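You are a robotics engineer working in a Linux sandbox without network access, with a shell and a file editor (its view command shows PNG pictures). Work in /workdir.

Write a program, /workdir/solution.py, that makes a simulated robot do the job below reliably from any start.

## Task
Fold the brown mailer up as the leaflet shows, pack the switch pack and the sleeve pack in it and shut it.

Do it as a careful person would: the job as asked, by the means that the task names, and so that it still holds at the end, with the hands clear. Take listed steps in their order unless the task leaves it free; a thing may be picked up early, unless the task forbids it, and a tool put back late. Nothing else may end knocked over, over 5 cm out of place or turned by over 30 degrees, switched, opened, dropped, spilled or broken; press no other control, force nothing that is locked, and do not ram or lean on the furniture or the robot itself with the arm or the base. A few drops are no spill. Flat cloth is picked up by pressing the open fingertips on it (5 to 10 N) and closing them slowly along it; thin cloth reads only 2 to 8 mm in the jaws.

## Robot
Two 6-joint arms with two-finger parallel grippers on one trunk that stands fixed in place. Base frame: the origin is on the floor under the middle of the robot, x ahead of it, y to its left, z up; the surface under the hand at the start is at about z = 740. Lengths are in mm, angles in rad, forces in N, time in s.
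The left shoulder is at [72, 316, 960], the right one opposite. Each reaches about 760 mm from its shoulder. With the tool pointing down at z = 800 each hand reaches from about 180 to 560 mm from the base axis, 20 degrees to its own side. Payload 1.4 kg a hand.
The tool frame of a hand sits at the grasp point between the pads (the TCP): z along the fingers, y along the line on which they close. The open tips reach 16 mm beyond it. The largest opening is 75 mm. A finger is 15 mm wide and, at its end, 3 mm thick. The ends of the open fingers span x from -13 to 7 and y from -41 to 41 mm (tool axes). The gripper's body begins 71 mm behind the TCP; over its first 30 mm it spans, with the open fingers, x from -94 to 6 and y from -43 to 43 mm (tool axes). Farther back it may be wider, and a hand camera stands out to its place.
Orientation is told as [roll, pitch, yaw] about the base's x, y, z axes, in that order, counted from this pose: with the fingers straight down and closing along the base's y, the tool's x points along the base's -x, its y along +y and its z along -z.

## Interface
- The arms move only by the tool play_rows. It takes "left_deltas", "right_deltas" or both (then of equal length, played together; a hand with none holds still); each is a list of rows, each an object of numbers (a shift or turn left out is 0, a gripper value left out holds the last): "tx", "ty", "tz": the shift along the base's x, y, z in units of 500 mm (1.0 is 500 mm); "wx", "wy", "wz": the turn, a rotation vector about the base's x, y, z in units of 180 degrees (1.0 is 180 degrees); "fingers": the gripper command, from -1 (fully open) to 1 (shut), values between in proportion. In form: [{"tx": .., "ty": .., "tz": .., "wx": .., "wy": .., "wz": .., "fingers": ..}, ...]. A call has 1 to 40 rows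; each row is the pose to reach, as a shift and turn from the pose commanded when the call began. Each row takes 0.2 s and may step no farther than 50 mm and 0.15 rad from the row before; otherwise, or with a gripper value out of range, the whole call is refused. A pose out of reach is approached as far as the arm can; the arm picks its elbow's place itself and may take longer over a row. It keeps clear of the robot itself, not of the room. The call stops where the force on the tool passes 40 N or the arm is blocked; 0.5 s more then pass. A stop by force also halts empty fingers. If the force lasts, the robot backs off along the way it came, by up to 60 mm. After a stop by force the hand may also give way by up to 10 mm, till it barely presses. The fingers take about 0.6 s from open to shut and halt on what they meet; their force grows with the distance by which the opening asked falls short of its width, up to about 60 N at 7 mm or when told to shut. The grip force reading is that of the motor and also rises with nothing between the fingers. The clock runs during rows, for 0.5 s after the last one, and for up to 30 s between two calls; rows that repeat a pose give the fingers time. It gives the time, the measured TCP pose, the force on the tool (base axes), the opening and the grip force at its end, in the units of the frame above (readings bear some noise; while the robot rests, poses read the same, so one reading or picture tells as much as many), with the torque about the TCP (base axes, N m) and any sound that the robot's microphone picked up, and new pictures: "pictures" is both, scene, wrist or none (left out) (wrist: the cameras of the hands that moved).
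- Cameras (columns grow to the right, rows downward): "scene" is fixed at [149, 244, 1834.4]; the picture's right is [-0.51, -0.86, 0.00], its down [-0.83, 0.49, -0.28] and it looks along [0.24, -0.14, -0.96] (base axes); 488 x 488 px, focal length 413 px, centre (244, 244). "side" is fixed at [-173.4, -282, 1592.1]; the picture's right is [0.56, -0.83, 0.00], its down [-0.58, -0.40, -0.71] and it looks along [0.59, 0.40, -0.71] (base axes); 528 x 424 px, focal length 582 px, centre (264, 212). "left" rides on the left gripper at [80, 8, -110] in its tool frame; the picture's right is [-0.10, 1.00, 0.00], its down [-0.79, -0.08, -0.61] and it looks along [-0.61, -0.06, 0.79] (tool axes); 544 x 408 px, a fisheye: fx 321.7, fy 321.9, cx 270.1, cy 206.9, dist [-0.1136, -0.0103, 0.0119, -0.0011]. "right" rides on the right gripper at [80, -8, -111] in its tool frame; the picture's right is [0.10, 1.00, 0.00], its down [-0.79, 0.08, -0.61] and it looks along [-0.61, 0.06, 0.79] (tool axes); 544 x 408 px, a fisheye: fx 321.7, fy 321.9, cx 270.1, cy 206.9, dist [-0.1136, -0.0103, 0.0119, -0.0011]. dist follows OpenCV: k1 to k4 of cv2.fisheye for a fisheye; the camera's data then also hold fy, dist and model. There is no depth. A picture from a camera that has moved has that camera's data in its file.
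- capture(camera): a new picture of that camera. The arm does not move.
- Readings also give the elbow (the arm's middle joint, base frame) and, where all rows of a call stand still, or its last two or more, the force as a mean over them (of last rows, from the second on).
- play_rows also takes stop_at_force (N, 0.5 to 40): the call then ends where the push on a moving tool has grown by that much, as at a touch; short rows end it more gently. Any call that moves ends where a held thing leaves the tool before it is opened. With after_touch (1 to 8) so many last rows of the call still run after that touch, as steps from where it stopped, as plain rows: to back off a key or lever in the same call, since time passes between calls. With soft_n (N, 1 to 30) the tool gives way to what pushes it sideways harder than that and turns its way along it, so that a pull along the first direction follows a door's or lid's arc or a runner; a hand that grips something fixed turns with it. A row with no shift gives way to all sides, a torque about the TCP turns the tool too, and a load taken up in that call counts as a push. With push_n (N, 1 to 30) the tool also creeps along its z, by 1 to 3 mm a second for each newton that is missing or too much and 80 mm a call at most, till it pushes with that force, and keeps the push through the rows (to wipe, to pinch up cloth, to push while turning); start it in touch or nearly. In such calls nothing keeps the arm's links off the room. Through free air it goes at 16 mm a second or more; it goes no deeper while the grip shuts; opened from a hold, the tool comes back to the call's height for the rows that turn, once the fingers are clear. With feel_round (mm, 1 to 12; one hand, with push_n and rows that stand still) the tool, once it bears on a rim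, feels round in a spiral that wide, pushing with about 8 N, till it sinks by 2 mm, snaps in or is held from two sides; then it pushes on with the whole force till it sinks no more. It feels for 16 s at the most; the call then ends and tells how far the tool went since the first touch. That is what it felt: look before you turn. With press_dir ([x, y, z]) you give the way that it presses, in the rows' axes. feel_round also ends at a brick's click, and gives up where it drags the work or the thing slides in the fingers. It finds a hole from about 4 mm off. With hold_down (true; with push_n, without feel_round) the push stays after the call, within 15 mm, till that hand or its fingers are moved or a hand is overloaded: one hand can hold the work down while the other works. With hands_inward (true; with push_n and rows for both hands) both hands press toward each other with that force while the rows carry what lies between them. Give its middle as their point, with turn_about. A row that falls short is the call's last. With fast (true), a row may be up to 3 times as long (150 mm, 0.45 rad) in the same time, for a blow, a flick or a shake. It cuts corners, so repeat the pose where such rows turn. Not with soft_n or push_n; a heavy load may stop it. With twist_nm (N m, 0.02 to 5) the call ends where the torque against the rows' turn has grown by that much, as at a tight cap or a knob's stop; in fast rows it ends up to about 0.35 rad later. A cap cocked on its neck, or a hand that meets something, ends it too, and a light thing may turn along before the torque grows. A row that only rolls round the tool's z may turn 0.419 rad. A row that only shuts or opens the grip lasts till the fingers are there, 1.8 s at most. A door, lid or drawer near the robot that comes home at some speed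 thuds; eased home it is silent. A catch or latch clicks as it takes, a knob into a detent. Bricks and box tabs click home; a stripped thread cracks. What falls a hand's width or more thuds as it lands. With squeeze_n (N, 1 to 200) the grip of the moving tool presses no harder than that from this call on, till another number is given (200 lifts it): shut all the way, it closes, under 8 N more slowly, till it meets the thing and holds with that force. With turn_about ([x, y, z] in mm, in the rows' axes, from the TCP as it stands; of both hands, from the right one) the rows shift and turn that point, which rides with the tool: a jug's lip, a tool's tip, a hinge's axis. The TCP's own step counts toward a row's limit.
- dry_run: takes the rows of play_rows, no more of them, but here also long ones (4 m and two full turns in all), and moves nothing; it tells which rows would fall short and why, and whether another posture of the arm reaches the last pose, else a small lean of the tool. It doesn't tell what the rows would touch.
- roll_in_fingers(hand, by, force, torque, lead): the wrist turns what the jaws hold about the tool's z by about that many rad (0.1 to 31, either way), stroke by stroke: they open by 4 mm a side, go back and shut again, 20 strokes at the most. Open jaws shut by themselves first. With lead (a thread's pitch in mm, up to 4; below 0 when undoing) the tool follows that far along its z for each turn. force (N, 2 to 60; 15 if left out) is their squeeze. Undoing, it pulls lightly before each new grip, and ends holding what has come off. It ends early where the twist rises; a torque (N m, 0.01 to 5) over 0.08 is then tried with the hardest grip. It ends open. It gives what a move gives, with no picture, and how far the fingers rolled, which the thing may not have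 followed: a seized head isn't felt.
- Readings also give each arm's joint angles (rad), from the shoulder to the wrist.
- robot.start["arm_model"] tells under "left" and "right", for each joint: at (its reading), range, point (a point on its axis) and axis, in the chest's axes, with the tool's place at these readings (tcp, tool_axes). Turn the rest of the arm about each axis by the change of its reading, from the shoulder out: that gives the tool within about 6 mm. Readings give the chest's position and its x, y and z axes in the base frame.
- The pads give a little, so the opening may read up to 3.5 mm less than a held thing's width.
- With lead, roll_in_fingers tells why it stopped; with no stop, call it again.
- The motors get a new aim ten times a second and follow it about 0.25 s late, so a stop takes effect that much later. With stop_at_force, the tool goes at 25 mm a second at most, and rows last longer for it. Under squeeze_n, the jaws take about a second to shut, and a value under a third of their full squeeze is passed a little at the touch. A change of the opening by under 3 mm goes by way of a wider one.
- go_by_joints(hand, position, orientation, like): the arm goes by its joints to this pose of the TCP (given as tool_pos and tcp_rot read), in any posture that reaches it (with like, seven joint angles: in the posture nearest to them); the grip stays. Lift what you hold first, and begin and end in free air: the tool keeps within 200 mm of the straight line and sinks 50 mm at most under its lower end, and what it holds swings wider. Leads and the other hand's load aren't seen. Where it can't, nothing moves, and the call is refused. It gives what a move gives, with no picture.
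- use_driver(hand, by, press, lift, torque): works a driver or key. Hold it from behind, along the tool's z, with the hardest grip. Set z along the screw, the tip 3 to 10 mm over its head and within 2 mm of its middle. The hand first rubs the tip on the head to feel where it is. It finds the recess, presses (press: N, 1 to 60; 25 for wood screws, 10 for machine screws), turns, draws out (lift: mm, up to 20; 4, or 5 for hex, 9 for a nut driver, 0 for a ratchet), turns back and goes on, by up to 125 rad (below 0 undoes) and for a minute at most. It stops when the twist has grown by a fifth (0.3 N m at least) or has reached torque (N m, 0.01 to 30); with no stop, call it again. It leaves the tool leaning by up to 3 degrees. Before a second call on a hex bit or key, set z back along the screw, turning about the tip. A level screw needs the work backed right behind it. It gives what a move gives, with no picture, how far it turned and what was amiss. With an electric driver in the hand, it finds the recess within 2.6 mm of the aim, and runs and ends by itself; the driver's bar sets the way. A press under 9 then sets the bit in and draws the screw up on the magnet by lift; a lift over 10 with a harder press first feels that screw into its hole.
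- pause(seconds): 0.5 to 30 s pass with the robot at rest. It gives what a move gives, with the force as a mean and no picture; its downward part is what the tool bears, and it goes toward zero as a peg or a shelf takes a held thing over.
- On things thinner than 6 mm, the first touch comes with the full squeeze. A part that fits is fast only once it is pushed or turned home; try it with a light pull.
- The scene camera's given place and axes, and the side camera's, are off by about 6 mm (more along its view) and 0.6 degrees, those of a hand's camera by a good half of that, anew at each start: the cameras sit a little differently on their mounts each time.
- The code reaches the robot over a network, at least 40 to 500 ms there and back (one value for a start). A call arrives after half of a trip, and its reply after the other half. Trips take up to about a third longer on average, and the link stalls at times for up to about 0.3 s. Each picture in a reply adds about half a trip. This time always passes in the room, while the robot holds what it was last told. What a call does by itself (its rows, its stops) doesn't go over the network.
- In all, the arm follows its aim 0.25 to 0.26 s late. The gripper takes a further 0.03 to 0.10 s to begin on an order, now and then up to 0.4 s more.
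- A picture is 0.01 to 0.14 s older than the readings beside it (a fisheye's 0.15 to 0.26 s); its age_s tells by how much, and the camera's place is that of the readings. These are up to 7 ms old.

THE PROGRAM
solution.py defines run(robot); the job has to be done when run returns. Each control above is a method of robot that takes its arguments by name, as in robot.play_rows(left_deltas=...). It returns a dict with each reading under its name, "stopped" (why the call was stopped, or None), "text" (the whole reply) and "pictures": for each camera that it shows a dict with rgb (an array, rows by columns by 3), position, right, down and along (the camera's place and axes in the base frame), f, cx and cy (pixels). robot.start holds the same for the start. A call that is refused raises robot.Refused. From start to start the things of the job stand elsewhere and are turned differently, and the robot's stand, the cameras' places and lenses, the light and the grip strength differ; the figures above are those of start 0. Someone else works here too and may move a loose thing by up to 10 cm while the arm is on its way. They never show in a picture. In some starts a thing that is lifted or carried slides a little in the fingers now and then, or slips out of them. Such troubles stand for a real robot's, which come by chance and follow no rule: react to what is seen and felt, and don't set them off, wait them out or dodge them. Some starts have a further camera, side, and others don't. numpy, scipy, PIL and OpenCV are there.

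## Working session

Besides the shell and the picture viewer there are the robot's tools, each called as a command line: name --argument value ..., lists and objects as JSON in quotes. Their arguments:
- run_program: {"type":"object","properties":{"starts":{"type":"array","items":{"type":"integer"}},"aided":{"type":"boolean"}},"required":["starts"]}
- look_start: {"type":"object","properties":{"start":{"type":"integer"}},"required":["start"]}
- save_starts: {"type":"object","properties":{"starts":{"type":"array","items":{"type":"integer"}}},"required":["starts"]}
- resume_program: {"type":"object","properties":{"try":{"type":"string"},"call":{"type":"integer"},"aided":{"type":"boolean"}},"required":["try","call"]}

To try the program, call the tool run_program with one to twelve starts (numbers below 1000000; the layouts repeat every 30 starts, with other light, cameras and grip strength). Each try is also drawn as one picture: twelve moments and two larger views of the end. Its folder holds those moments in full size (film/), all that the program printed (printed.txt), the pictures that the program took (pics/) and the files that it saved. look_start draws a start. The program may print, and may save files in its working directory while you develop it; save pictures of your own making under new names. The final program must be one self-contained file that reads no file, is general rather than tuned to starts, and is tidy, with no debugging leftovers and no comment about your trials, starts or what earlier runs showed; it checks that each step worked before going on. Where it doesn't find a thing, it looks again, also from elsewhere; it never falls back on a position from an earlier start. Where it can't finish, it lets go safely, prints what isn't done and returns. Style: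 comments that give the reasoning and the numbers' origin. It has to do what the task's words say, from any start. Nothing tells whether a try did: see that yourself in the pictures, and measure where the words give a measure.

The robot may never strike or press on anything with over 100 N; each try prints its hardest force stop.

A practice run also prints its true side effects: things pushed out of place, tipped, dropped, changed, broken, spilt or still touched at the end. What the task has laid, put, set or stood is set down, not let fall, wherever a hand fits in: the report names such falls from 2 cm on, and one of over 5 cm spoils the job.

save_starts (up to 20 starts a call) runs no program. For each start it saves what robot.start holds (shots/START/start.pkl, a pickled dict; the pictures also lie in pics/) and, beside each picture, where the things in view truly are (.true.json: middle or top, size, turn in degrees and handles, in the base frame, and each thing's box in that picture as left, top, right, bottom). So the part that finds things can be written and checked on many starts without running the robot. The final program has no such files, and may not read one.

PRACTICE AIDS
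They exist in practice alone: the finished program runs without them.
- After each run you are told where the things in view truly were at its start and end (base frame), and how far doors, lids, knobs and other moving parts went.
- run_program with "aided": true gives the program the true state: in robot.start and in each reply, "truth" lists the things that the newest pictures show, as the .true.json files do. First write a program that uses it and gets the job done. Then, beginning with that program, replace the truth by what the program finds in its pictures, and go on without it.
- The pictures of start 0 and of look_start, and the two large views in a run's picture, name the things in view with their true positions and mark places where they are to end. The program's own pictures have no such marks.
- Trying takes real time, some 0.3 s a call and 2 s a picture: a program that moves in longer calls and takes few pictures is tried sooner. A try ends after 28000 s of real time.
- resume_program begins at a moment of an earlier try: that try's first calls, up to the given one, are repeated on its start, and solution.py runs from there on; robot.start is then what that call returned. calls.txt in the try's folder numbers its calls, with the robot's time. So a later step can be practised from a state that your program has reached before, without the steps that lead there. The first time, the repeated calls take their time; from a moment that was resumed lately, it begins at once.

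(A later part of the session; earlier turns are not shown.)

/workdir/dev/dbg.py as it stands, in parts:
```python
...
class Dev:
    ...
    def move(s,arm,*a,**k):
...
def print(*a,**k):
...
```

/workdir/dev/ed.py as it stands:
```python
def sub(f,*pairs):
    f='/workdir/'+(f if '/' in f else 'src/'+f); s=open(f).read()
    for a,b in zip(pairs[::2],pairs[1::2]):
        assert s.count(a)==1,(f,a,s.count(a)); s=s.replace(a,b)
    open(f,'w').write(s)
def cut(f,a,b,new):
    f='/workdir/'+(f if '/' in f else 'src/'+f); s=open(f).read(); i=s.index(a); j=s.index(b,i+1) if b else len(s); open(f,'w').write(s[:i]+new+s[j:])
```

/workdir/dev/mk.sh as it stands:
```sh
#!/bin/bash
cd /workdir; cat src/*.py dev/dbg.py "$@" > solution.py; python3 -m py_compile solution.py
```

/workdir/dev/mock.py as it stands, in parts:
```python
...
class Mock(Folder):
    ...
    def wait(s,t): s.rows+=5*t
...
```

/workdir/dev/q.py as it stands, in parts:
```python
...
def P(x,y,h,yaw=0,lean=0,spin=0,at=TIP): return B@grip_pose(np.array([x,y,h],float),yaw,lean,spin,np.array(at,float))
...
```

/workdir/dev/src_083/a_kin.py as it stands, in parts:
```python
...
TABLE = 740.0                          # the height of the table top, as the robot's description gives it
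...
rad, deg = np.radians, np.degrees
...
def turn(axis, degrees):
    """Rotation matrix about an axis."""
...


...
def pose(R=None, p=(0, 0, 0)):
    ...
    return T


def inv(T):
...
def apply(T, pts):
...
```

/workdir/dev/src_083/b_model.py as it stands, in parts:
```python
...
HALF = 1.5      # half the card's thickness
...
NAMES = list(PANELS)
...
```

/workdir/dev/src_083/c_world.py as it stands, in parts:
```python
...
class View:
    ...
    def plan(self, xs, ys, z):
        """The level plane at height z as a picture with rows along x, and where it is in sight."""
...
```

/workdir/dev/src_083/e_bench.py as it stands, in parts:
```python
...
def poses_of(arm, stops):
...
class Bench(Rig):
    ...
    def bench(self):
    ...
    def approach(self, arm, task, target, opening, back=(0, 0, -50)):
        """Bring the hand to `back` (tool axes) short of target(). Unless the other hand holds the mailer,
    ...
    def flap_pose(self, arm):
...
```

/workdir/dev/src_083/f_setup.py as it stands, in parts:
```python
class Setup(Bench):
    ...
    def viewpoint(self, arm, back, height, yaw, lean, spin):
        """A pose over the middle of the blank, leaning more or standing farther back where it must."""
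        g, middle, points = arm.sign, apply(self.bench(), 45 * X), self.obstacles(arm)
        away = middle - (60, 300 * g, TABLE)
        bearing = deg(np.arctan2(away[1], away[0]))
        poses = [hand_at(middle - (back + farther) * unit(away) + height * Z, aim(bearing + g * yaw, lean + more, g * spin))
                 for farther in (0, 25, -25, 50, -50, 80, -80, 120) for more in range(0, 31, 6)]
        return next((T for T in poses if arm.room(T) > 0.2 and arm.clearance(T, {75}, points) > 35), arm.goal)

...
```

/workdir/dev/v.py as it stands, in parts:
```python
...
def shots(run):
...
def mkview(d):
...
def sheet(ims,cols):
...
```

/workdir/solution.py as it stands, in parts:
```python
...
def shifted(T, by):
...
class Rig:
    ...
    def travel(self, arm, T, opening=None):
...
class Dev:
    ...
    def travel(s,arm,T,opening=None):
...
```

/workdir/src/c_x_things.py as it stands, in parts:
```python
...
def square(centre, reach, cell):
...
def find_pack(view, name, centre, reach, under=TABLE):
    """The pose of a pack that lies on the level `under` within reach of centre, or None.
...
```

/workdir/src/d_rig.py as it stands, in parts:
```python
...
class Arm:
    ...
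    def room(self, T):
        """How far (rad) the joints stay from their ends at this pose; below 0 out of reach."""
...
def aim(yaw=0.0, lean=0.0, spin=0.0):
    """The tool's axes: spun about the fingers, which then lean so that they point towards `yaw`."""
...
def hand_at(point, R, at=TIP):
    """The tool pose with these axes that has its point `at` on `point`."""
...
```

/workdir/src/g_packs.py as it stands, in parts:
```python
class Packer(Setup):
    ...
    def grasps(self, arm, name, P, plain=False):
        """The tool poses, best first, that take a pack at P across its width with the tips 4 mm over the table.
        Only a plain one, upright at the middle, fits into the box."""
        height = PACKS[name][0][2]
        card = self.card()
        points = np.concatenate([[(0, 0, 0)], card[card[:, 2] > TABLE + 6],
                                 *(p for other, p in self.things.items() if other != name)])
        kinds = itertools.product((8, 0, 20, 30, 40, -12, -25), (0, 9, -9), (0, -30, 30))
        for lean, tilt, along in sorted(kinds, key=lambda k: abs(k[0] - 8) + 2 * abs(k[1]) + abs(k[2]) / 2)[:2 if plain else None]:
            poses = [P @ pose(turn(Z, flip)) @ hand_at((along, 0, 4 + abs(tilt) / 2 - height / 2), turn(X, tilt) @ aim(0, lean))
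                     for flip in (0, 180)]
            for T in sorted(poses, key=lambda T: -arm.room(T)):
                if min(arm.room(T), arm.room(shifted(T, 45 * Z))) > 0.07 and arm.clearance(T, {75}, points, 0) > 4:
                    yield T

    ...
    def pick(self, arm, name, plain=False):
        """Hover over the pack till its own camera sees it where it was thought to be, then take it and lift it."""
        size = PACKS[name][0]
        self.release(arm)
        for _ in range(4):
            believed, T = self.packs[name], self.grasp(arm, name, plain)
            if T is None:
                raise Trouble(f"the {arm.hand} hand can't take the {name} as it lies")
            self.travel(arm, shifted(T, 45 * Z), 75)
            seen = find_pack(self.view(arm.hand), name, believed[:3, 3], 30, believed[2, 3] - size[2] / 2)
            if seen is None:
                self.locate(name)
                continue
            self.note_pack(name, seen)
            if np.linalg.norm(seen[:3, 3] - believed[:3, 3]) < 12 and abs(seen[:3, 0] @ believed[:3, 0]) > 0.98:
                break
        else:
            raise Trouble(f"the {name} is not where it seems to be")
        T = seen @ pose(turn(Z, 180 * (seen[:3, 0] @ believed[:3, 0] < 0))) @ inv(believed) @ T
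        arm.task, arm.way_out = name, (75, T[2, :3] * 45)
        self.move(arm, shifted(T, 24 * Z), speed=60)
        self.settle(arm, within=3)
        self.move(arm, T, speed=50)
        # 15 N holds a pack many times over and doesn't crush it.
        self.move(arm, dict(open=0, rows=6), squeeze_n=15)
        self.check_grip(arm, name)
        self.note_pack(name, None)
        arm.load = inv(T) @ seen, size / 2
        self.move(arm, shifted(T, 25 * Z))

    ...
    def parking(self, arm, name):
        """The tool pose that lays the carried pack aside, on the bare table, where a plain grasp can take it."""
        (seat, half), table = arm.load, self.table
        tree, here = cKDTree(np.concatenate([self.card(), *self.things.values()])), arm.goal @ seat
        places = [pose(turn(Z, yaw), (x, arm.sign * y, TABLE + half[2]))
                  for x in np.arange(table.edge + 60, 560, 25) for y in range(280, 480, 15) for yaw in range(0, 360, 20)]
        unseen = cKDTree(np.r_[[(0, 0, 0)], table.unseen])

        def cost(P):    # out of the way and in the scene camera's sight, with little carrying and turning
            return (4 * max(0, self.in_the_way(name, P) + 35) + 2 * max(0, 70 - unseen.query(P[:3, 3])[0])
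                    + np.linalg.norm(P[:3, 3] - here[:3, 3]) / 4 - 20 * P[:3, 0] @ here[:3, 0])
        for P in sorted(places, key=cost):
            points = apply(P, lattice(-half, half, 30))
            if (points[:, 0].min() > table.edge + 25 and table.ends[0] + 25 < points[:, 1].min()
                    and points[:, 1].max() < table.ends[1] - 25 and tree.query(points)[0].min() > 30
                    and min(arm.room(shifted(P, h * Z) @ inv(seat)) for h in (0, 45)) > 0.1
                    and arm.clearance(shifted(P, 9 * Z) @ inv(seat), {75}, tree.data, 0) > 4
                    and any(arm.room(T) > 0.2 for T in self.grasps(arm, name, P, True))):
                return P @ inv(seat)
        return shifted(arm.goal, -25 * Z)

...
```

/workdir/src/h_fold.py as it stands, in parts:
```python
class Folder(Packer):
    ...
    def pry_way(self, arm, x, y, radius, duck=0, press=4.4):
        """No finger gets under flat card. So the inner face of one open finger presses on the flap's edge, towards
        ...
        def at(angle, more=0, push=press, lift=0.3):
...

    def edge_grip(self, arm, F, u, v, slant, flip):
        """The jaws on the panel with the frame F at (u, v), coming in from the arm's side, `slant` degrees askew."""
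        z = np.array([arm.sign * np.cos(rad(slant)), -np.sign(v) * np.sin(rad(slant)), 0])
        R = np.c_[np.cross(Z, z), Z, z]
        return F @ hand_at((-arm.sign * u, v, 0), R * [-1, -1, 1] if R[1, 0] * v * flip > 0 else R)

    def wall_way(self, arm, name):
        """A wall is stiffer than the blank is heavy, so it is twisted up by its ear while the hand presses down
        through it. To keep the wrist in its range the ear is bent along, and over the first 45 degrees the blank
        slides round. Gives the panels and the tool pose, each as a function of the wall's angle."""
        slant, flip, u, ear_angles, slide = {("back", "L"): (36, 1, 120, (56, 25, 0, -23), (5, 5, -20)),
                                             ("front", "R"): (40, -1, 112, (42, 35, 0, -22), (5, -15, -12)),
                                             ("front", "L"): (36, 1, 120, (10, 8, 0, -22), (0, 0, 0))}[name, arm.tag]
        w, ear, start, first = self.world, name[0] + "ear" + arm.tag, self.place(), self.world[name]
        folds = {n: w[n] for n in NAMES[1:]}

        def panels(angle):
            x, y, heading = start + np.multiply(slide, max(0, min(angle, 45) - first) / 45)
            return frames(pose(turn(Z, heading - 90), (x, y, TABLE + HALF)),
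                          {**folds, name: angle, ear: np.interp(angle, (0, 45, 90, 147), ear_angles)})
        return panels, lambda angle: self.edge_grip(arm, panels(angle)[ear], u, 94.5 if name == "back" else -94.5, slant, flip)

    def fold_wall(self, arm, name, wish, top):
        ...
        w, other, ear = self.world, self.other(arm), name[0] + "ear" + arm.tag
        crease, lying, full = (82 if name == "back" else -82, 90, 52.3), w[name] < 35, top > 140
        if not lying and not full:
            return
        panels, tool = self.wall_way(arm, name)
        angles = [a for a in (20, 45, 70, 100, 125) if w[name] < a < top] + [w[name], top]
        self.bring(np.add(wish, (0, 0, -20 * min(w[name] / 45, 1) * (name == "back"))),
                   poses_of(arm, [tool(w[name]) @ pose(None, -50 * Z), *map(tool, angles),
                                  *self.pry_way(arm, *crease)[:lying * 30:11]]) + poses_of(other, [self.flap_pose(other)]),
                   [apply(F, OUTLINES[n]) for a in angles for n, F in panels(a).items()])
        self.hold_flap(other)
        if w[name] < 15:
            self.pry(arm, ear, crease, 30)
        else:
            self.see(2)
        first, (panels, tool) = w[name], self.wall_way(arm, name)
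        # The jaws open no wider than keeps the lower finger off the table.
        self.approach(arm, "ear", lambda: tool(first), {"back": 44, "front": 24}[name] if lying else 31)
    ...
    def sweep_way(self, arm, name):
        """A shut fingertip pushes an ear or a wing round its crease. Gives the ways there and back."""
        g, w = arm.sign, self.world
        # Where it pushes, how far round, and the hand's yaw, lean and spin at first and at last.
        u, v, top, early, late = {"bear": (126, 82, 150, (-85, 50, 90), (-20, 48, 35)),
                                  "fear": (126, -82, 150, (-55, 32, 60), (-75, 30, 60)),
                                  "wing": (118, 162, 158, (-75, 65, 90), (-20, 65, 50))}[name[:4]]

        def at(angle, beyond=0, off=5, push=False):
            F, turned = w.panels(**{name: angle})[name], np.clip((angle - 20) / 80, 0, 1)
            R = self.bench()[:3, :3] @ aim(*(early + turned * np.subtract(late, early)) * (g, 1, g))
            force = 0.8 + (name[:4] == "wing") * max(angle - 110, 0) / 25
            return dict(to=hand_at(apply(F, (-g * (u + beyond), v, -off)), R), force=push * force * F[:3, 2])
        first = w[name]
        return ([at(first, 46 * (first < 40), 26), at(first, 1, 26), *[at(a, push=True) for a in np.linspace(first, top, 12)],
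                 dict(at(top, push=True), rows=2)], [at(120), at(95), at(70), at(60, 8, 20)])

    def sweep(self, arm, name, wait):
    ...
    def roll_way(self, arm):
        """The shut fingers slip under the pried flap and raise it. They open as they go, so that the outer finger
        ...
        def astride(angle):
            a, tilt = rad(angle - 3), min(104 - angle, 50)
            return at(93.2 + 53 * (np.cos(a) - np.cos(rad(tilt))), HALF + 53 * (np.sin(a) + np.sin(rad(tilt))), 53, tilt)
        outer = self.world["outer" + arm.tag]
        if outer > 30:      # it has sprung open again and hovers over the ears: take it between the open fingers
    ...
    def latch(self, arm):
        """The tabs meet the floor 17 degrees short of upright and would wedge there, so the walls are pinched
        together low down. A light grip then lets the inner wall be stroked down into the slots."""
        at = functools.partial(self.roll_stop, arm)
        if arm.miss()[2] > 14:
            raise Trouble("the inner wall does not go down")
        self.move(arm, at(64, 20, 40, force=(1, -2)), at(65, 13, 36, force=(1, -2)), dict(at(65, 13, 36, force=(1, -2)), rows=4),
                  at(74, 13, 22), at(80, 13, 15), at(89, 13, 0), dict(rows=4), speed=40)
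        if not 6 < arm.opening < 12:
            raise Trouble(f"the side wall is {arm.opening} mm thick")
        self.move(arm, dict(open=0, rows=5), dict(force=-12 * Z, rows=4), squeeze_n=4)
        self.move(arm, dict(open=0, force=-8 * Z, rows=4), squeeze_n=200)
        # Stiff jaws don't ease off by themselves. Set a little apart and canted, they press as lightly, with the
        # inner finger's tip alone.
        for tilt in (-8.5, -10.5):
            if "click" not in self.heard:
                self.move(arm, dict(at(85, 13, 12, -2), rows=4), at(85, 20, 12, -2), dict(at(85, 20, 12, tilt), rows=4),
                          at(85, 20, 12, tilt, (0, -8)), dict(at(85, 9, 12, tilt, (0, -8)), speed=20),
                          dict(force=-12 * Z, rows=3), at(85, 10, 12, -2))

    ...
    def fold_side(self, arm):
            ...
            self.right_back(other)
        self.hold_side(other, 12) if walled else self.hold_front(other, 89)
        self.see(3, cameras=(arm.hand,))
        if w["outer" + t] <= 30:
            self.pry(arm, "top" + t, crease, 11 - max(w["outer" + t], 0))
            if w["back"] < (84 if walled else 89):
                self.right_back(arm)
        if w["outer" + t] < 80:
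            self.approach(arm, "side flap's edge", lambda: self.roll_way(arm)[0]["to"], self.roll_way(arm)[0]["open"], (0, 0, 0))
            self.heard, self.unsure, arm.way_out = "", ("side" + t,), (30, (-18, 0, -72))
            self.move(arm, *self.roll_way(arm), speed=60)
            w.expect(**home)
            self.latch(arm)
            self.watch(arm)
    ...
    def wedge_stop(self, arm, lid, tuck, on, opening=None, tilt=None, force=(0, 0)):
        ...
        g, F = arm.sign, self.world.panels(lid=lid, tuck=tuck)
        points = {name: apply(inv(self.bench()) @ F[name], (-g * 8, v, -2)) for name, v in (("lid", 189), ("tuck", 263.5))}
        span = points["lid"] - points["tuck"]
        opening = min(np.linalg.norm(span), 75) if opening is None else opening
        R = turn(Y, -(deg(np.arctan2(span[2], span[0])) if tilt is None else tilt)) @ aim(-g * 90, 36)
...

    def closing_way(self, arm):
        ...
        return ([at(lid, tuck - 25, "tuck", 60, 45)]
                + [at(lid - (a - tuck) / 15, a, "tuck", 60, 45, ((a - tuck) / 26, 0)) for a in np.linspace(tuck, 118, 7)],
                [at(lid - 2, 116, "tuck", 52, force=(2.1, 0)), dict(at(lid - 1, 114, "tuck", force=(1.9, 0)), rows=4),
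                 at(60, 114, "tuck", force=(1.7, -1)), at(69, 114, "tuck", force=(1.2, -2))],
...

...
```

```bash
cd /workdir/dev; python3 - <<'E'
from ed import *
sub('f_setup.py','''+ height * Z, aim(bearing + g * yaw, lean + more, g * spin))''','''+ height * Z,
                         aim(bearing + g * yaw, lean + more, g * spin))''')
sub('g_packs.py','''        kinds = itertools.product((8, 0, 20, 30, 40, -12, -25), (0, 9, -9), (0, -30, 30))
        for lean, tilt, along in sorted(kinds, key=lambda k: abs(k[0] - 8) + 2 * abs(k[1]) + abs(k[2]) / 2)[:2 if plain else None]:
            poses = [P @ pose(turn(Z, flip)) @ hand_at((along, 0, 4 + abs(tilt) / 2 - height / 2), turn(X, tilt) @ aim(0, lean))
                     for flip in (0, 180)]
            for T in sorted(poses, key=lambda T: -arm.room(T)):
''','''        kinds = sorted(itertools.product((8, 0, 20, 30, 40, -12, -25), (0, 9, -9), (0, -30, 30)),
                       key=lambda k: abs(k[0] - 8) + 2 * abs(k[1]) + abs(k[2]) / 2)
        for lean, tilt, along in kinds[:2] if plain else kinds:
            grip = hand_at((along, 0, 4 + abs(tilt) / 2 - height / 2), turn(X, tilt) @ aim(0, lean))
            for T in sorted((P @ pose(turn(Z, flip)) @ grip for flip in (0, 180)), key=lambda T: -arm.room(T)):
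''','''        places = [pose(turn(Z, yaw), (x, arm.sign * y, TABLE + half[2]))
                  for x in np.arange(table.edge + 60, 560, 25) for y in range(280, 480, 15) for yaw in range(0, 360, 20)]
''','''        places = [pose(turn(Z, yaw), (x, arm.sign * y, TABLE + half[2])) for x in np.arange(table.edge + 60, 560, 25)
                  for y in range(280, 480, 15) for yaw in range(0, 360, 20)]
''')
sub('h_fold.py','''        folds = {n: w[n] for n in NAMES[1:]}
''','''        folds, v = {n: w[n] for n in NAMES[1:]}, 94.5 if name == "back" else -94.5
''','''u, 94.5 if name == "back" else -94.5, slant, flip)''','u, v, slant, flip)',
'''                                  *self.pry_way(arm, *crease)[:lying * 30:11]]) + poses_of(other, [self.flap_pose(other)]),
''','''                                  *(self.pry_way(arm, *crease)[::11] if lying else ())])
                   + poses_of(other, [self.flap_pose(other)]),
''','''        return ([at(first, 46 * (first < 40), 26), at(first, 1, 26), *[at(a, push=True) for a in np.linspace(first, top, 12)],
                 dict(at(top, push=True), rows=2)], [at(120), at(95), at(70), at(60, 8, 20)])
''','''        pushing = [at(a, push=True) for a in np.linspace(first, top, 12)]
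        return ([at(first, 46 * (first < 40), 26), at(first, 1, 26), *pushing, dict(pushing[-1], rows=2)],
                [at(120), at(95), at(70), at(60, 8, 20)])
''','''            return at(93.2 + 53 * (np.cos(a) - np.cos(rad(tilt))), HALF + 53 * (np.sin(a) + np.sin(rad(tilt))), 53, tilt)
''','''            across, up = np.cos(a) - np.cos(rad(tilt)), np.sin(a) + np.sin(rad(tilt))
            return at(93.2 + 53 * across, HALF + 53 * up, 53, tilt)
''','''        self.move(arm, at(64, 20, 40, force=(1, -2)), at(65, 13, 36, force=(1, -2)), dict(at(65, 13, 36, force=(1, -2)), rows=4),
''','''        lowest = at(65, 13, 36, force=(1, -2))
        self.move(arm, at(64, 20, 40, force=(1, -2)), lowest, dict(lowest, rows=4),
''','''            self.approach(arm, "side flap's edge", lambda: self.roll_way(arm)[0]["to"], self.roll_way(arm)[0]["open"], (0, 0, 0))
''','''            self.approach(arm, "side flap's edge", lambda: self.roll_way(arm)[0]["to"],
                          self.roll_way(arm)[0]["open"], (0, 0, 0))
''','''        points = {name: apply(inv(self.bench()) @ F[name], (-g * 8, v, -2)) for name, v in (("lid", 189), ("tuck", 263.5))}
''','''        points = {name: apply(inv(self.bench()) @ F[name], (-g * 8, v, -2))
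                  for name, v in (("lid", 189), ("tuck", 263.5))}
''','''                + [at(lid - (a - tuck) / 15, a, "tuck", 60, 45, ((a - tuck) / 26, 0)) for a in np.linspace(tuck, 118, 7)],
''','''                + [at(lid - a / 15, tuck + a, "tuck", 60, 45, (a / 26, 0)) for a in np.linspace(0, 118 - tuck, 7)],
''')
from v import *
s=[x for x in shots('084_start80') if x['n']==87][0]
print([d['name'] for d in s['views']])
sheet([cv2.resize(mkview(d).rgb[...,::-1],(408,330)) for d in s['views'][1:7]],3)
E
cd ..; bash dev/mk.sh; awk 'length>120' src/*.py
```

```text
['scene', 'left', 'scene', 'scene', 'left', 'left', 'left']
```

View /workdir/dev/a.png

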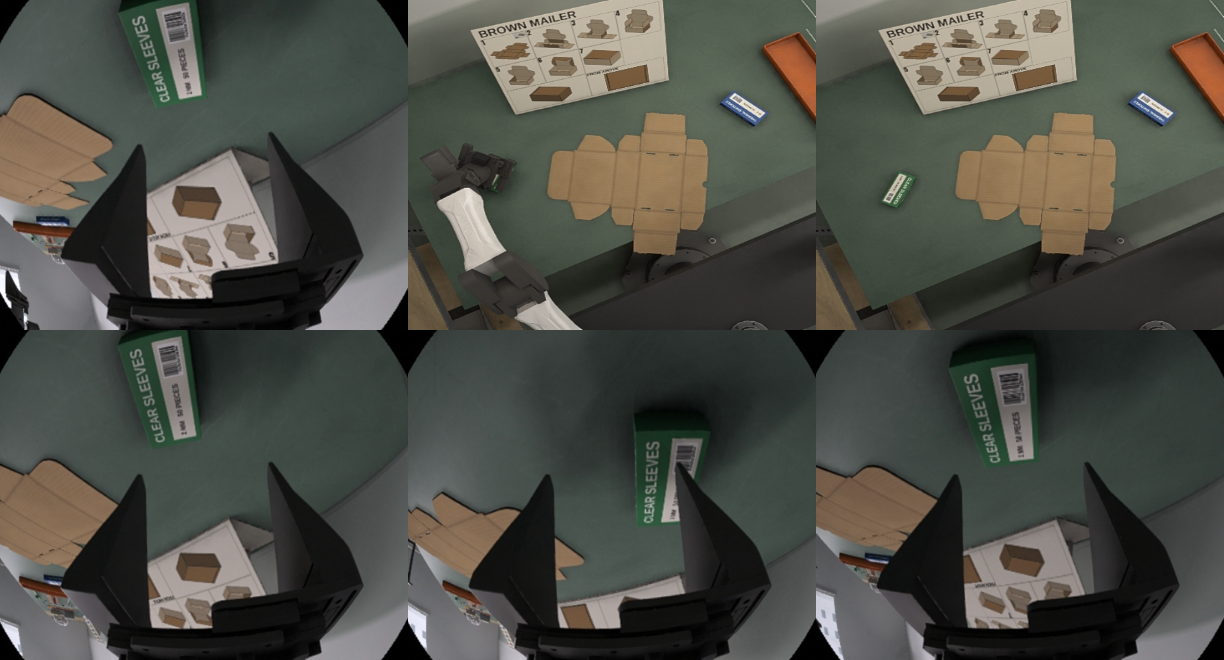

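```bash
cd /workdir/dev; python3 - <<'E'
from v import *
s=[x for x in shots('084_start80') if x['n']==87][0]
ims=[]
for d in s['views']:
    v=mkview(d); P=find_pack(v,"sleeve pack",(589,340),40)
    print(v.name, v.T[:3,3].round(), None if P is None else (P[:2,3],deg(np.arctan2(P[1,0],P[0,0]))), getattr(v,'joints',None), getattr(v,'strain',None))
    if v.name=='left' or P is not None:
        c,seen=v.plan(*square((589,340),120,1.0),TABLE+17); ims.append(np.ascontiguousarray((c*seen[...,None]).clip(0,255).astype(np.uint8)[::-1,::-1,::-1]))
sheet(ims,6)
E
```

```text
scene [ 340.  117. 1855.] (array([622. , 299.5]), np.float64(128.0)) None None
left [550. 400. 854.] None [-0.1   1.26  0.56  1.12  1.15 -0.94] [ 0.    0.01 -0.01  0.   -0.01 -0.01]
scene [ 340.  117. 1855.] None None None
scene [ 340.  117. 1855.] (array([589., 340.]), np.float64(128.0)) None None
left [528. 430. 875.] (array([550. , 362.5]), np.float64(128.0)) [-0.13  1.24  0.57  1.24  1.29 -1.01] [ 0.    0.    0.01 -0.01 -0.01 -0.01]
left [492. 434. 862.] (array([611.5, 329.5]), np.float64(128.0)) [-0.15  1.06  0.98  1.06  1.29 -1.02] [-0.01 -0.01 -0.04  0.01 -0.01 -0.01]
left [532. 444. 858.] (array([598., 337.]), np.float64(128.0)) [-0.19  1.15  0.76  1.05  1.13 -1.02] [-0.01  0.02 -0.01 -0.01 -0.01 -0.01]
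```

View /workdir/dev/a.png

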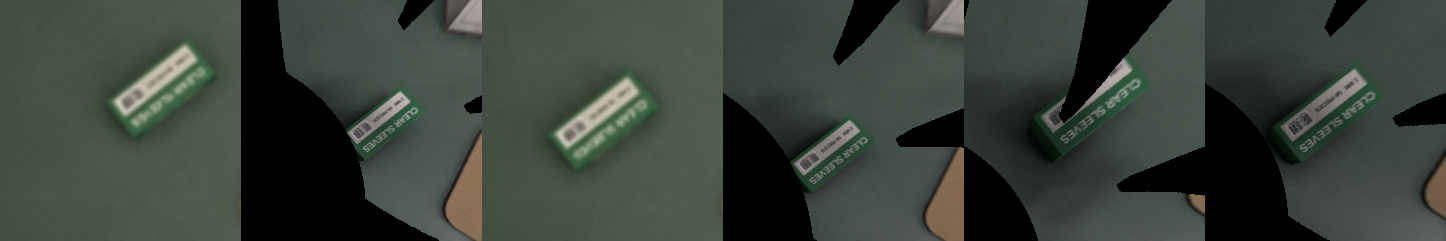

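```bash
cd /workdir; sed -n 59,76p runs/084_start80/calls.txt | paste -sd' '; awk '$1>=60 && $1<=76' runs/084_start80/joints.txt | cut -d'|' -f1,2,3,7,8,9 | tr -s ' '; ls runs/084_start80/pics | sed -n 30,48p | paste -sd' '; grep -n "class View" -A32 src/*.py | cut -d- -f3-
```

```text
59 101.3 s play_rows 60 102.6 s pause 61 102.9 s capture 62 108.6 s play_rows 63 108.9 s capture 64 109.3 s capture 65 116.9 s play_rows 66 120.4 s play_rows 67 120.7 s capture 68 128.3 s play_rows 69 128.5 s capture 70 131.1 s play_rows 71 131.3 s capture 72 133.3 s play_rows 73 133.6 s capture 74 134.9 s play_rows 75 135.9 s play_rows 76 137.3 s play_rows
 62 l 23 | mv 20.68 78.72 -86.80 7.68 -21.89 -43.14 | strain 0.17 0.20 -0.33 -0.70 -0.78 -0.49 | felt 8.50 1.30 -0.80 | miss -4.79 -1.17 -4.09 | q -0.10 1.27 0.56 1.13 1.15 -0.94
 65 l 32 | mv -42.84 -83.31 77.58 14.80 26.07 56.03 | strain -0.62 -0.84 0.86 0.18 0.04 -0.06 | felt 1.20 1.40 0.80 | miss 1.11 0.95 1.84 | q -0.84 -0.19 1.91 1.38 1.61 0.04
 66 r 13 | mv -55.23 -5.79 -9.05 19.88 3.15 9.34 | strain -0.22 -0.53 -0.68 0.50 0.21 0.44 | felt 0.00 0.50 -1.60 | miss -1.12 -0.37 0.33 | q -1.39 -0.27 1.94 1.23 1.62 -0.07
 68 l 32 | mv 41.02 82.28 -77.12 -6.59 -18.51 -59.99 | strain 0.19 -0.38 1.32 -2.39 -0.50 -0.34 | felt 1.90 -0.30 0.40 | miss -2.55 -1.43 -0.90 | q -0.13 1.24 0.57 1.26 1.29 -1.01
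 70 l 8 | mv -1.13 -10.23 22.09 -10.24 -0.10 -0.88 | strain -0.39 -0.75 -1.50 0.46 -0.63 -0.38 | felt 4.50 0.60 -1.60 | miss -6.50 -1.66 -9.47 | q -0.15 1.06 0.95 1.06 1.29 -1.02
 72 l 5 | mv -2.34 5.69 -13.12 -0.16 -9.08 -0.14 | strain -0.24 0.95 -0.19 -0.49 -0.61 -0.46 | felt -8.20 -1.80 0.70 | miss 2.85 1.14 5.28 | q -0.19 1.16 0.75 1.05 1.13 -1.02
 74 l 2 | mv 0.46 -1.88 7.54 -6.41 -0.07 0.41 | strain 0.43 0.86 -0.77 0.37 -0.21 0.66 | felt 3.80 0.20 0.00 | miss 2.59 2.10 9.89 | q -0.18 1.12 0.89 0.94 1.13 -1.02
 75 l 1 | mv 0.29 1.55 -1.32 0.69 0.00 0.23 | strain 0.28 1.42 -0.98 0.82 -0.03 0.62 | felt -6.30 -2.00 0.90 | miss 1.74 -1.06 2.00 | q -0.17 1.15 0.86 0.95 1.13 -1.01
 76 l 3 | mv 0.11 1.55 2.69 -4.47 0.11 0.40 | strain 0.11 1.89 -1.00 0.85 -0.16 0.14 | felt 0.40 0.70 0.90 | miss 1.17 -2.98 1.83 | q -0.17 1.18 0.91 0.87 1.13 -1.00
021_scene.png 022_left.json 022_left.png 025_scene.json 025_scene.png 026_left.json 026_left.png 032_scene.json 032_scene.png 033_right.json 033_right.png 035_scene.json 035_scene.png 036_right.json 036_right.png 038_scene.json 038_scene.png 039_right.json 039_right.png
src/c_world.py:9:class View:
    """One picture with its lens and its place as the robot gives it."""

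    def __init__(self, name, pic):
        self.name = name
        self.rgb = np.ascontiguousarray(pic["rgb"]).astype(np.uint8)
        u, _, vt = np.linalg.svd(np.array([pic["right"], pic["down"], pic["along"]], float).T)
        self.T = self.given = pose(u @ vt, pic["position"])    # T gets the corrected place
        self.f = np.array([pic["f"], pic.get("fy", pic["f"])], float)
        self.c = np.array([pic["cx"], pic["cy"]], float)
        self.dist = np.array(pic["dist"], float) if pic.get("model") == "fisheye" else None
        self.soft = cv2.GaussianBlur(self.rgb.astype(np.float32), (0, 0), 0.7)
        self.hidden = np.ones(self.rgb.shape[:2], np.uint8)
        self.hidden[3:-3, 3:-3] = 0
        if self.dist is not None:       # a fisheye's picture is dark outside a circle
            rows, cols = np.indices(self.hidden.shape)
            self.hidden[np.hypot(cols - self.c[0], rows - self.c[1]) > 0.885 * self.f[0]] = 1
        self.joints = self.strain = None

    def project(self, T, points):
        P = (np.asarray(points, float) - T[:3, 3]) @ T[:3, :3]
        if self.dist is None:
            return P[..., :2] / np.maximum(P[..., 2:], 1.0) * self.f + self.c
        r = np.maximum(np.hypot(P[..., 0], P[..., 1]), 1e-9)
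        t = np.arctan2(r, P[..., 2])
        return P[..., :2] * (t * np.polyval([*self.dist[::-1], 1], t * t) / r)[..., None] * self.f + self.c

    def ground(self):
        """For each pixel, the x and y at which its ray comes down to the table's height; far off if it never does."""
        flat = (np.dstack(np.indices(self.hidden.shape)[::-1]) - self.c) / self.f
        r = np.linalg.norm(flat, axis=2, keepdims=True) + 1e-9
        if self.dist is not None:
            t = np.linspace(0, 1.3, 60)
```

```bash
cd /workdir/dev; python3 - <<'E'
from ed import *
sub('g_packs.py','''            self.travel(arm, shifted(T, 45 * Z), 75)
            seen =''','''            self.travel(arm, shifted(T, 45 * Z), 75)
            self.wait(0.8)      # the picture is older than its readings, so a far-stretched arm must have come to rest
            seen =''','''        for _ in range(4):
            believed''','''        for _ in range(5):
            believed''')
E
cd ..; bash dev/mk.sh; cd dev; (python3 mock.py 20 3 > /tmp/m1 2>&1 &  python3 mock.py 25 8 > /tmp/m2 2>&1; wait); cat /tmp/m1 /tmp/m2; cd ..; cat src/*.py > solution.py; python3 -c "import solution" && cp solution.py dev/final_a.py; python3 -m pyflakes solution.py 2>&1 | head; grep -n -i "start [0-9]\|trial\|earlier\|truth\|open(" solution.py
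```

```text
start 20
   pack the switch pack [470. -46. -45.] t690 cpu3 d0 high=179 
   edge 280 near 743  t1057 cpu 26
start 3
   pack the switch pack [465. -43. -45.] t688 cpu3 d0 edge=25 
   edge 275 near 752  t1055 cpu 24
start 25
   pack the switch pack [420. -13. -45.] t664 cpu3 d0 high=189 
   edge 230 near 741  t1029 cpu 24
start 8
   edge 285 near 795  t1051 cpu 25
python3.13: No module named pyflakes
```

run_program --starts '[120,121,122,123,124,125,126,127,128,117,118,119]'

```text
start 120: the program ran to its end; ended at 1208 s after 462 calls; force stops 0; side effects: none; picture: runs/092_start120/film.png
truly, at the start (base frame, mm): brown mailer middle [401.0, 179.0, 742.0], turned -28.0 degrees; switch pack middle [436.0, -243.0, 749.0], turned 123.0 degrees; brown mailer inside top [403.0, 182.0, 743.0], turned -28.0 degrees; sleeve pack middle [453.0, 497.0, 748.0], turned -148.0 degrees; scrap tray middle [405.0, -490.0, 754.0], turned -90.0 degrees; rusty switch middle [310.0, -600.0, 744.0], turned -85.0 degrees; switch lead middle [455.0, -587.0, 742.0]; bright switch middle [450.0, -625.0, 744.0], turned -96.0 degrees; brown mailer left lid wing middle [389.0, 381.0, 742.0], turned to -0.0 degrees (shut 90.0, open 0.0); brown mailer left inner wall middle [232.0, 267.0, 742.0], turned to -0.0 degrees (shut 90.0, open 0.0); brown mailer left back ear middle [339.0, 308.0, 742.0], turned to -0.0 degrees (shut 90.0, open 0.0); brown mailer left wall top middle [261.0, 252.0, 742.0], turned to -0.0 degrees (shut 90.0, open 0.0); brown mailer left outer wall middle [291.0, 236.0, 742.0], turned to -0.0 degrees (shut 90.0, open 0.0); switch lead middle [596.0, -627.0, 742.0]; brown mailer lid middle [481.0, 332.0, 742.0], turned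 to 0.0 degrees (shut 90.0, open 0.0); brown mailer tuck flap middle [519.0, 404.0, 741.0], turned to 0.0 degrees (shut 90.0, open 0.0)
truly, at the end (base frame, mm): brown mailer middle [422.0, -2.0, 741.0], turned -104.0 degrees; switch pack middle [423.0, -1.0, 752.0], turned -104.0 degrees; sleeve pack middle [418.0, -5.0, 769.0], turned 76.0 degrees; scrap tray middle [405.0, -490.0, 754.0], turned -90.0 degrees; rusty switch middle [310.0, -600.0, 744.0], turned -85.0 degrees; switch lead middle [455.0, -587.0, 742.0]; bright switch middle [450.0, -625.0, 744.0], turned -96.0 degrees; brown mailer right wall top middle [400.0, -90.0, 803.0], turned to 89.4 degrees (shut 90.0, open 0.0); brown mailer left front ear middle [413.0, 93.0, 771.0], turned to 89.5 degrees (shut 90.0, open 0.0); brown mailer left wall top middle [444.0, 85.0, 803.0], turned to 84.3 degrees (shut 90.0, open 0.0); brown mailer right outer wall middle [399.0, -93.0, 772.0], turned to 89.5 degrees (shut 90.0, open 0.0); brown mailer right front ear middle [369.0, -82.0, 771.0], turned to 89.5 degrees (shut 90.0, open 0.0); brown mailer left outer wall middle [444.0, 89.0, 772.0], turned to 89.6 degrees (shut 90.0, open 0.0); brown mailer right inner wall middle [401.0, -86.0, 773.0], turned to 89.9 degrees (shut 90.0, open 0.0); brown mailer right back ear middle [430.0, -97.0, 770.0], turned to 89.5 degrees (shut 90.0, open 0.0); brown mailer right lid wing middle [403.0, -81.0, 778.0], turned to 91.2 degrees (shut 90.0, open 0.0)
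truly, parts that move: brown mailer left lid wing turns from 90 (shut) to 0 (open) degrees: -0 at the start, -35.8 to 152.4 on the way, 90.7 at the end; brown mailer left inner wall turns from 90 (shut) to 0 (open) degrees: -0 at the start, -0.4 to 110.7 on the way, 95 at the end; brown mailer left back ear turns from 90 (shut) to 0 (open) degrees: -0 at the start, -23.1 to 146.1 on the way, 89.5 at the end; brown mailer left wall top turns from 90 (shut) to 0 (open) degrees: -0 at the start, -0.9 to 98.3 on the way, 84.3 at the end; brown mailer left outer wall turns from 90 (shut) to 0 (open) degrees: -0 at the start, -0.1 to 90.4 on the way, 89.6 at the end; brown mailer lid turns from 90 (shut) to 0 (open) degrees: 0 at the start, -21.1 to 91.2 on the way, 91.2 at the end; brown mailer tuck flap turns from 90 (shut) to 0 (open) degrees: 0 at the start, -1.8 to 113.2 on the way, 88.3 at the end; brown mailer left front ear turns from 90 (shut) to 0 (open) degrees: -0 at the start, -24.4 to 159 on the way, 89.5 at the end
The mailer is folded, packed and shut.

start 121: the program ran to its end; ended at 1186 s after 450 calls; force stops 0; side effects: none; picture: runs/092_start121/film.png
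truly, at the start (base frame, mm): brown mailer middle [538.0, 83.0, 742.0], turned 60.0 degrees; switch pack middle [524.0, -172.0, 749.0], turned -156.0 degrees; brown mailer inside top [535.0, 85.0, 743.0], turned 60.0 degrees; sleeve pack middle [467.0, 415.0, 748.0], turned -149.0 degrees; rusty switch middle [410.0, -550.0, 744.0], turned -85.0 degrees; scrap tray middle [505.0, -440.0, 754.0], turned -90.0 degrees; switch lead middle [555.0, -537.0, 742.0]; bright switch middle [550.0, -575.0, 744.0], turned -96.0 degrees; brown mailer right lid wing middle [442.0, 261.0, 742.0], turned to -0.0 degrees (shut 90.0, open 0.0); brown mailer tuck flap middle [319.0, 212.0, 741.0], turned to 0.0 degrees (shut 90.0, open 0.0); brown mailer left inner wall middle [442.0, -82.0, 742.0], turned to -0.0 degrees (shut 90.0, open 0.0)
truly, at the end (base frame, mm): brown mailer middle [419.0, -10.0, 741.0], turned -93.0 degrees; switch pack middle [417.0, -6.0, 752.0], turned -93.0 degrees; brown mailer inside top [423.0, -10.0, 743.0], turned -93.0 degrees; sleeve pack middle [417.0, -11.0, 769.0], turned 87.0 degrees; rusty switch middle [410.0, -550.0, 744.0], turned -85.0 degrees; scrap tray middle [505.0, -440.0, 754.0], turned -90.0 degrees; switch lead middle [555.0, -537.0, 742.0]; brown mailer right wall top middle [414.0, -100.0, 803.0], turned to 88.0 degrees (shut 90.0, open 0.0); brown mailer right front ear middle [380.0, -98.0, 772.0], turned to 89.5 degrees (shut 90.0, open 0.0); brown mailer right outer wall middle [414.0, -103.0, 772.0], turned to 89.5 degrees (shut 90.0, open 0.0); bright switch middle [550.0, -575.0, 744.0], turned -96.0 degrees; brown mailer left front ear middle [390.0, 82.0, 772.0], turned to 89.5 degrees (shut 90.0, open 0.0);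 brown mailer left wall top middle [423.0, 81.0, 803.0], turned to 88.9 degrees (shut 90.0, open 0.0); brown mailer right inner wall middle [414.0, -96.0, 773.0], turned to 91.4 degrees (shut 90.0, open 0.0); brown mailer right lid wing middle [415.0, -91.0, 778.0], turned to 90.8 degrees (shut 90.0, open 0.0); brown mailer left outer wall middle [423.0, 84.0, 772.0], turned to 89.5 degrees (shut 90.0, open 0.0)
truly, parts that move: brown mailer right lid wing turns from 90 (shut) to 0 (open) degrees: -0 at the start, -0 to 153.3 on the way, 90.8 at the end; brown mailer tuck flap turns from 90 (shut) to 0 (open) degrees: 0 at the start, 0 to 115.4 on the way, 88.1 at the end; brown mailer left inner wall turns from 90 (shut) to 0 (open) degrees: -0 at the start, -0 to 111.2 on the way, 90.4 at the end; brown mailer back wall turns from 90 (shut) to 0 (open) degrees: -0 at the start, -0.1 to 146.7 on the way, 91 at the end; brown mailer front wall turns from 90 (shut) to 0 (open) degrees: -0 at the start, -0.1 to 147.8 on the way, 85.9 at the end; brown mailer left outer wall turns from 90 (shut) to 0 (open) degrees: -0 at the start, -0.2 to 90.3 on the way, 89.5 at the end; brown mailer left back ear turns from 90 (shut) to 0 (open) degrees: -0 at the start, -20.9 to 144 on the way, 89.5 at the end; brown mailer right outer wall turns from 90 (shut) to 0 (open) degrees: -0 at the start, -7.5 to 90.4 on the way, 89.5 at the end
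The mailer is folded, packed and shut.

start 122: the program ran to its end; ended at 1208 s after 450 calls; force stops 0; side effects: none; picture: runs/092_start122/film.png
truly, at the start (base frame, mm): brown mailer middle [422.0, 13.0, 741.0], turned -83.0 degrees; switch pack middle [360.0, -340.0, 749.0], turned -102.0 degrees; brown mailer inside top [426.0, 14.0, 743.0], turned -83.0 degrees; sleeve pack middle [382.0, 327.0, 748.0], turned -140.0 degrees; brown mailer left front ear middle [323.0, 117.0, 741.0], turned to -0.0 degrees (shut 90.0, open 0.0); brown mailer left outer wall middle [407.0, 136.0, 741.0], turned to -0.0 degrees (shut 90.0, open 0.0); brown mailer left wall top middle [402.0, 170.0, 741.0], turned to 0.0 degrees (shut 90.0, open 0.0); brown mailer front wall middle [336.0, 3.0, 741.0], turned to 0.0 degrees (shut 90.0, open 0.0); brown mailer left inner wall middle [398.0, 203.0, 741.0], turned to 0.0 degrees (shut 90.0, open 0.0); brown mailer right front ear middle [351.0, -111.0, 741.0], turned to -0.0 degrees (shut 90.0, open 0.0); brown mailer right outer wall middle [438.0, -110.0, 741.0], turned to -0.0 degrees (shut 90.0, open 0.0); brown mailer right wall top middle [442.0, -143.0, 741.0], turned to 0.0 degrees (shut 90.0, open 0.0); brown mailer left back ear middle [493.0, 138.0, 741.0], turned to 0.0 degrees (shut 90.0, open 0.0); brown mailer right inner wall middle [446.0, -176.0, 741.0], turned to 0.0 degrees (shut 90.0, open 0.0); brown mailer back wall middle [509.0, 24.0, 741.0], turned to -0.0 degrees (shut 90.0, open 0.0); brown mailer right back ear middle [521.0, -90.0, 741.0], turned to 0.0 degrees (shut 90.0, open 0.0)
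truly, at the end (base frame, mm): brown mailer middle [408.0, 1.0, 741.0], turned -91.0 degrees; switch pack middle [406.0, 0.0, 752.0], turned 89.0 degrees; brown mailer inside top [412.0, 1.0, 743.0], turned -91.0 degrees; sleeve pack middle [407.0, 0.0, 769.0], turned 89.0 degrees; scrap tray middle [505.0, -540.0, 754.0], turned -90.0 degrees; rusty switch middle [410.0, -650.0, 744.0], turned -85.0 degrees; brown mailer left wall top middle [410.0, 91.0, 803.0], turned to 89.5 degrees (shut 90.0, open 0.0); brown mailer left front ear middle [378.0, 92.0, 771.0], turned to 89.5 degrees (shut 90.0, open 0.0); brown mailer right wall top middle [407.0, -89.0, 803.0], turned to 88.4 degrees (shut 90.0, open 0.0); brown mailer right front ear middle [375.0, -88.0, 771.0], turned to 89.5 degrees (shut 90.0, open 0.0); brown mailer left outer wall middle [410.0, 95.0, 772.0], turned to 89.5 degrees (shut 90.0, open 0.0); brown mailer right outer wall middle [407.0, -92.0, 772.0], turned to 89.5 degrees (shut 90.0, open 0.0); brown mailer left inner wall middle [410.0, 88.0, 773.0], turned to 89.8 degrees (shut 90.0, open 0.0); brown mailer left lid wing middle [410.0, 82.0, 778.0], turned to 92.4 degrees (shut 90.0, open 0.0); brown mailer right inner wall middle [407.0, -85.0, 773.0], turned to 90.9 degrees (shut 90.0, open 0.0); brown mailer right lid wing middle [408.0, -80.0, 778.0], turned to 92.5 degrees (shut 90.0, open 0.0)
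truly, parts that move: brown mailer left front ear turns from 90 (shut) to 0 (open) degrees: -0 at the start, -24.3 to 155.6 on the way, 89.5 at the end; brown mailer left outer wall turns from 90 (shut) to 0 (open) degrees: -0 at the start, -0.2 to 90.4 on the way, 89.5 at the end; brown mailer left wall top turns from 90 (shut) to 0 (open) degrees: 0 at the start, -1 to 98.1 on the way, 89.5 at the end; brown mailer front wall turns from 90 (shut) to 0 (open) degrees: 0 at the start, -0.1 to 147.8 on the way, 89.1 at the end; brown mailer left inner wall turns from 90 (shut) to 0 (open) degrees: 0 at the start, -0.4 to 111.4 on the way, 89.8 at the end; brown mailer right front ear turns from 90 (shut) to 0 (open) degrees: -0 at the start, -28.3 to 150.8 on the way, 89.5 at the end; brown mailer right outer wall turns from 90 (shut) to 0 (open) degrees: -0 at the start, -9.2 to 90.4 on the way, 89.5 at the end; brown mailer right wall top turns from 90 (shut) to 0 (open) degrees: 0 at the start, -1 to 92.4 on the way, 88.4 at the end
The mailer is folded, packed and shut.

start 123: the program ran to its end; ended at 1295 s after 447 calls; force stops 0; side effects: none; picture: runs/092_start123/film.png
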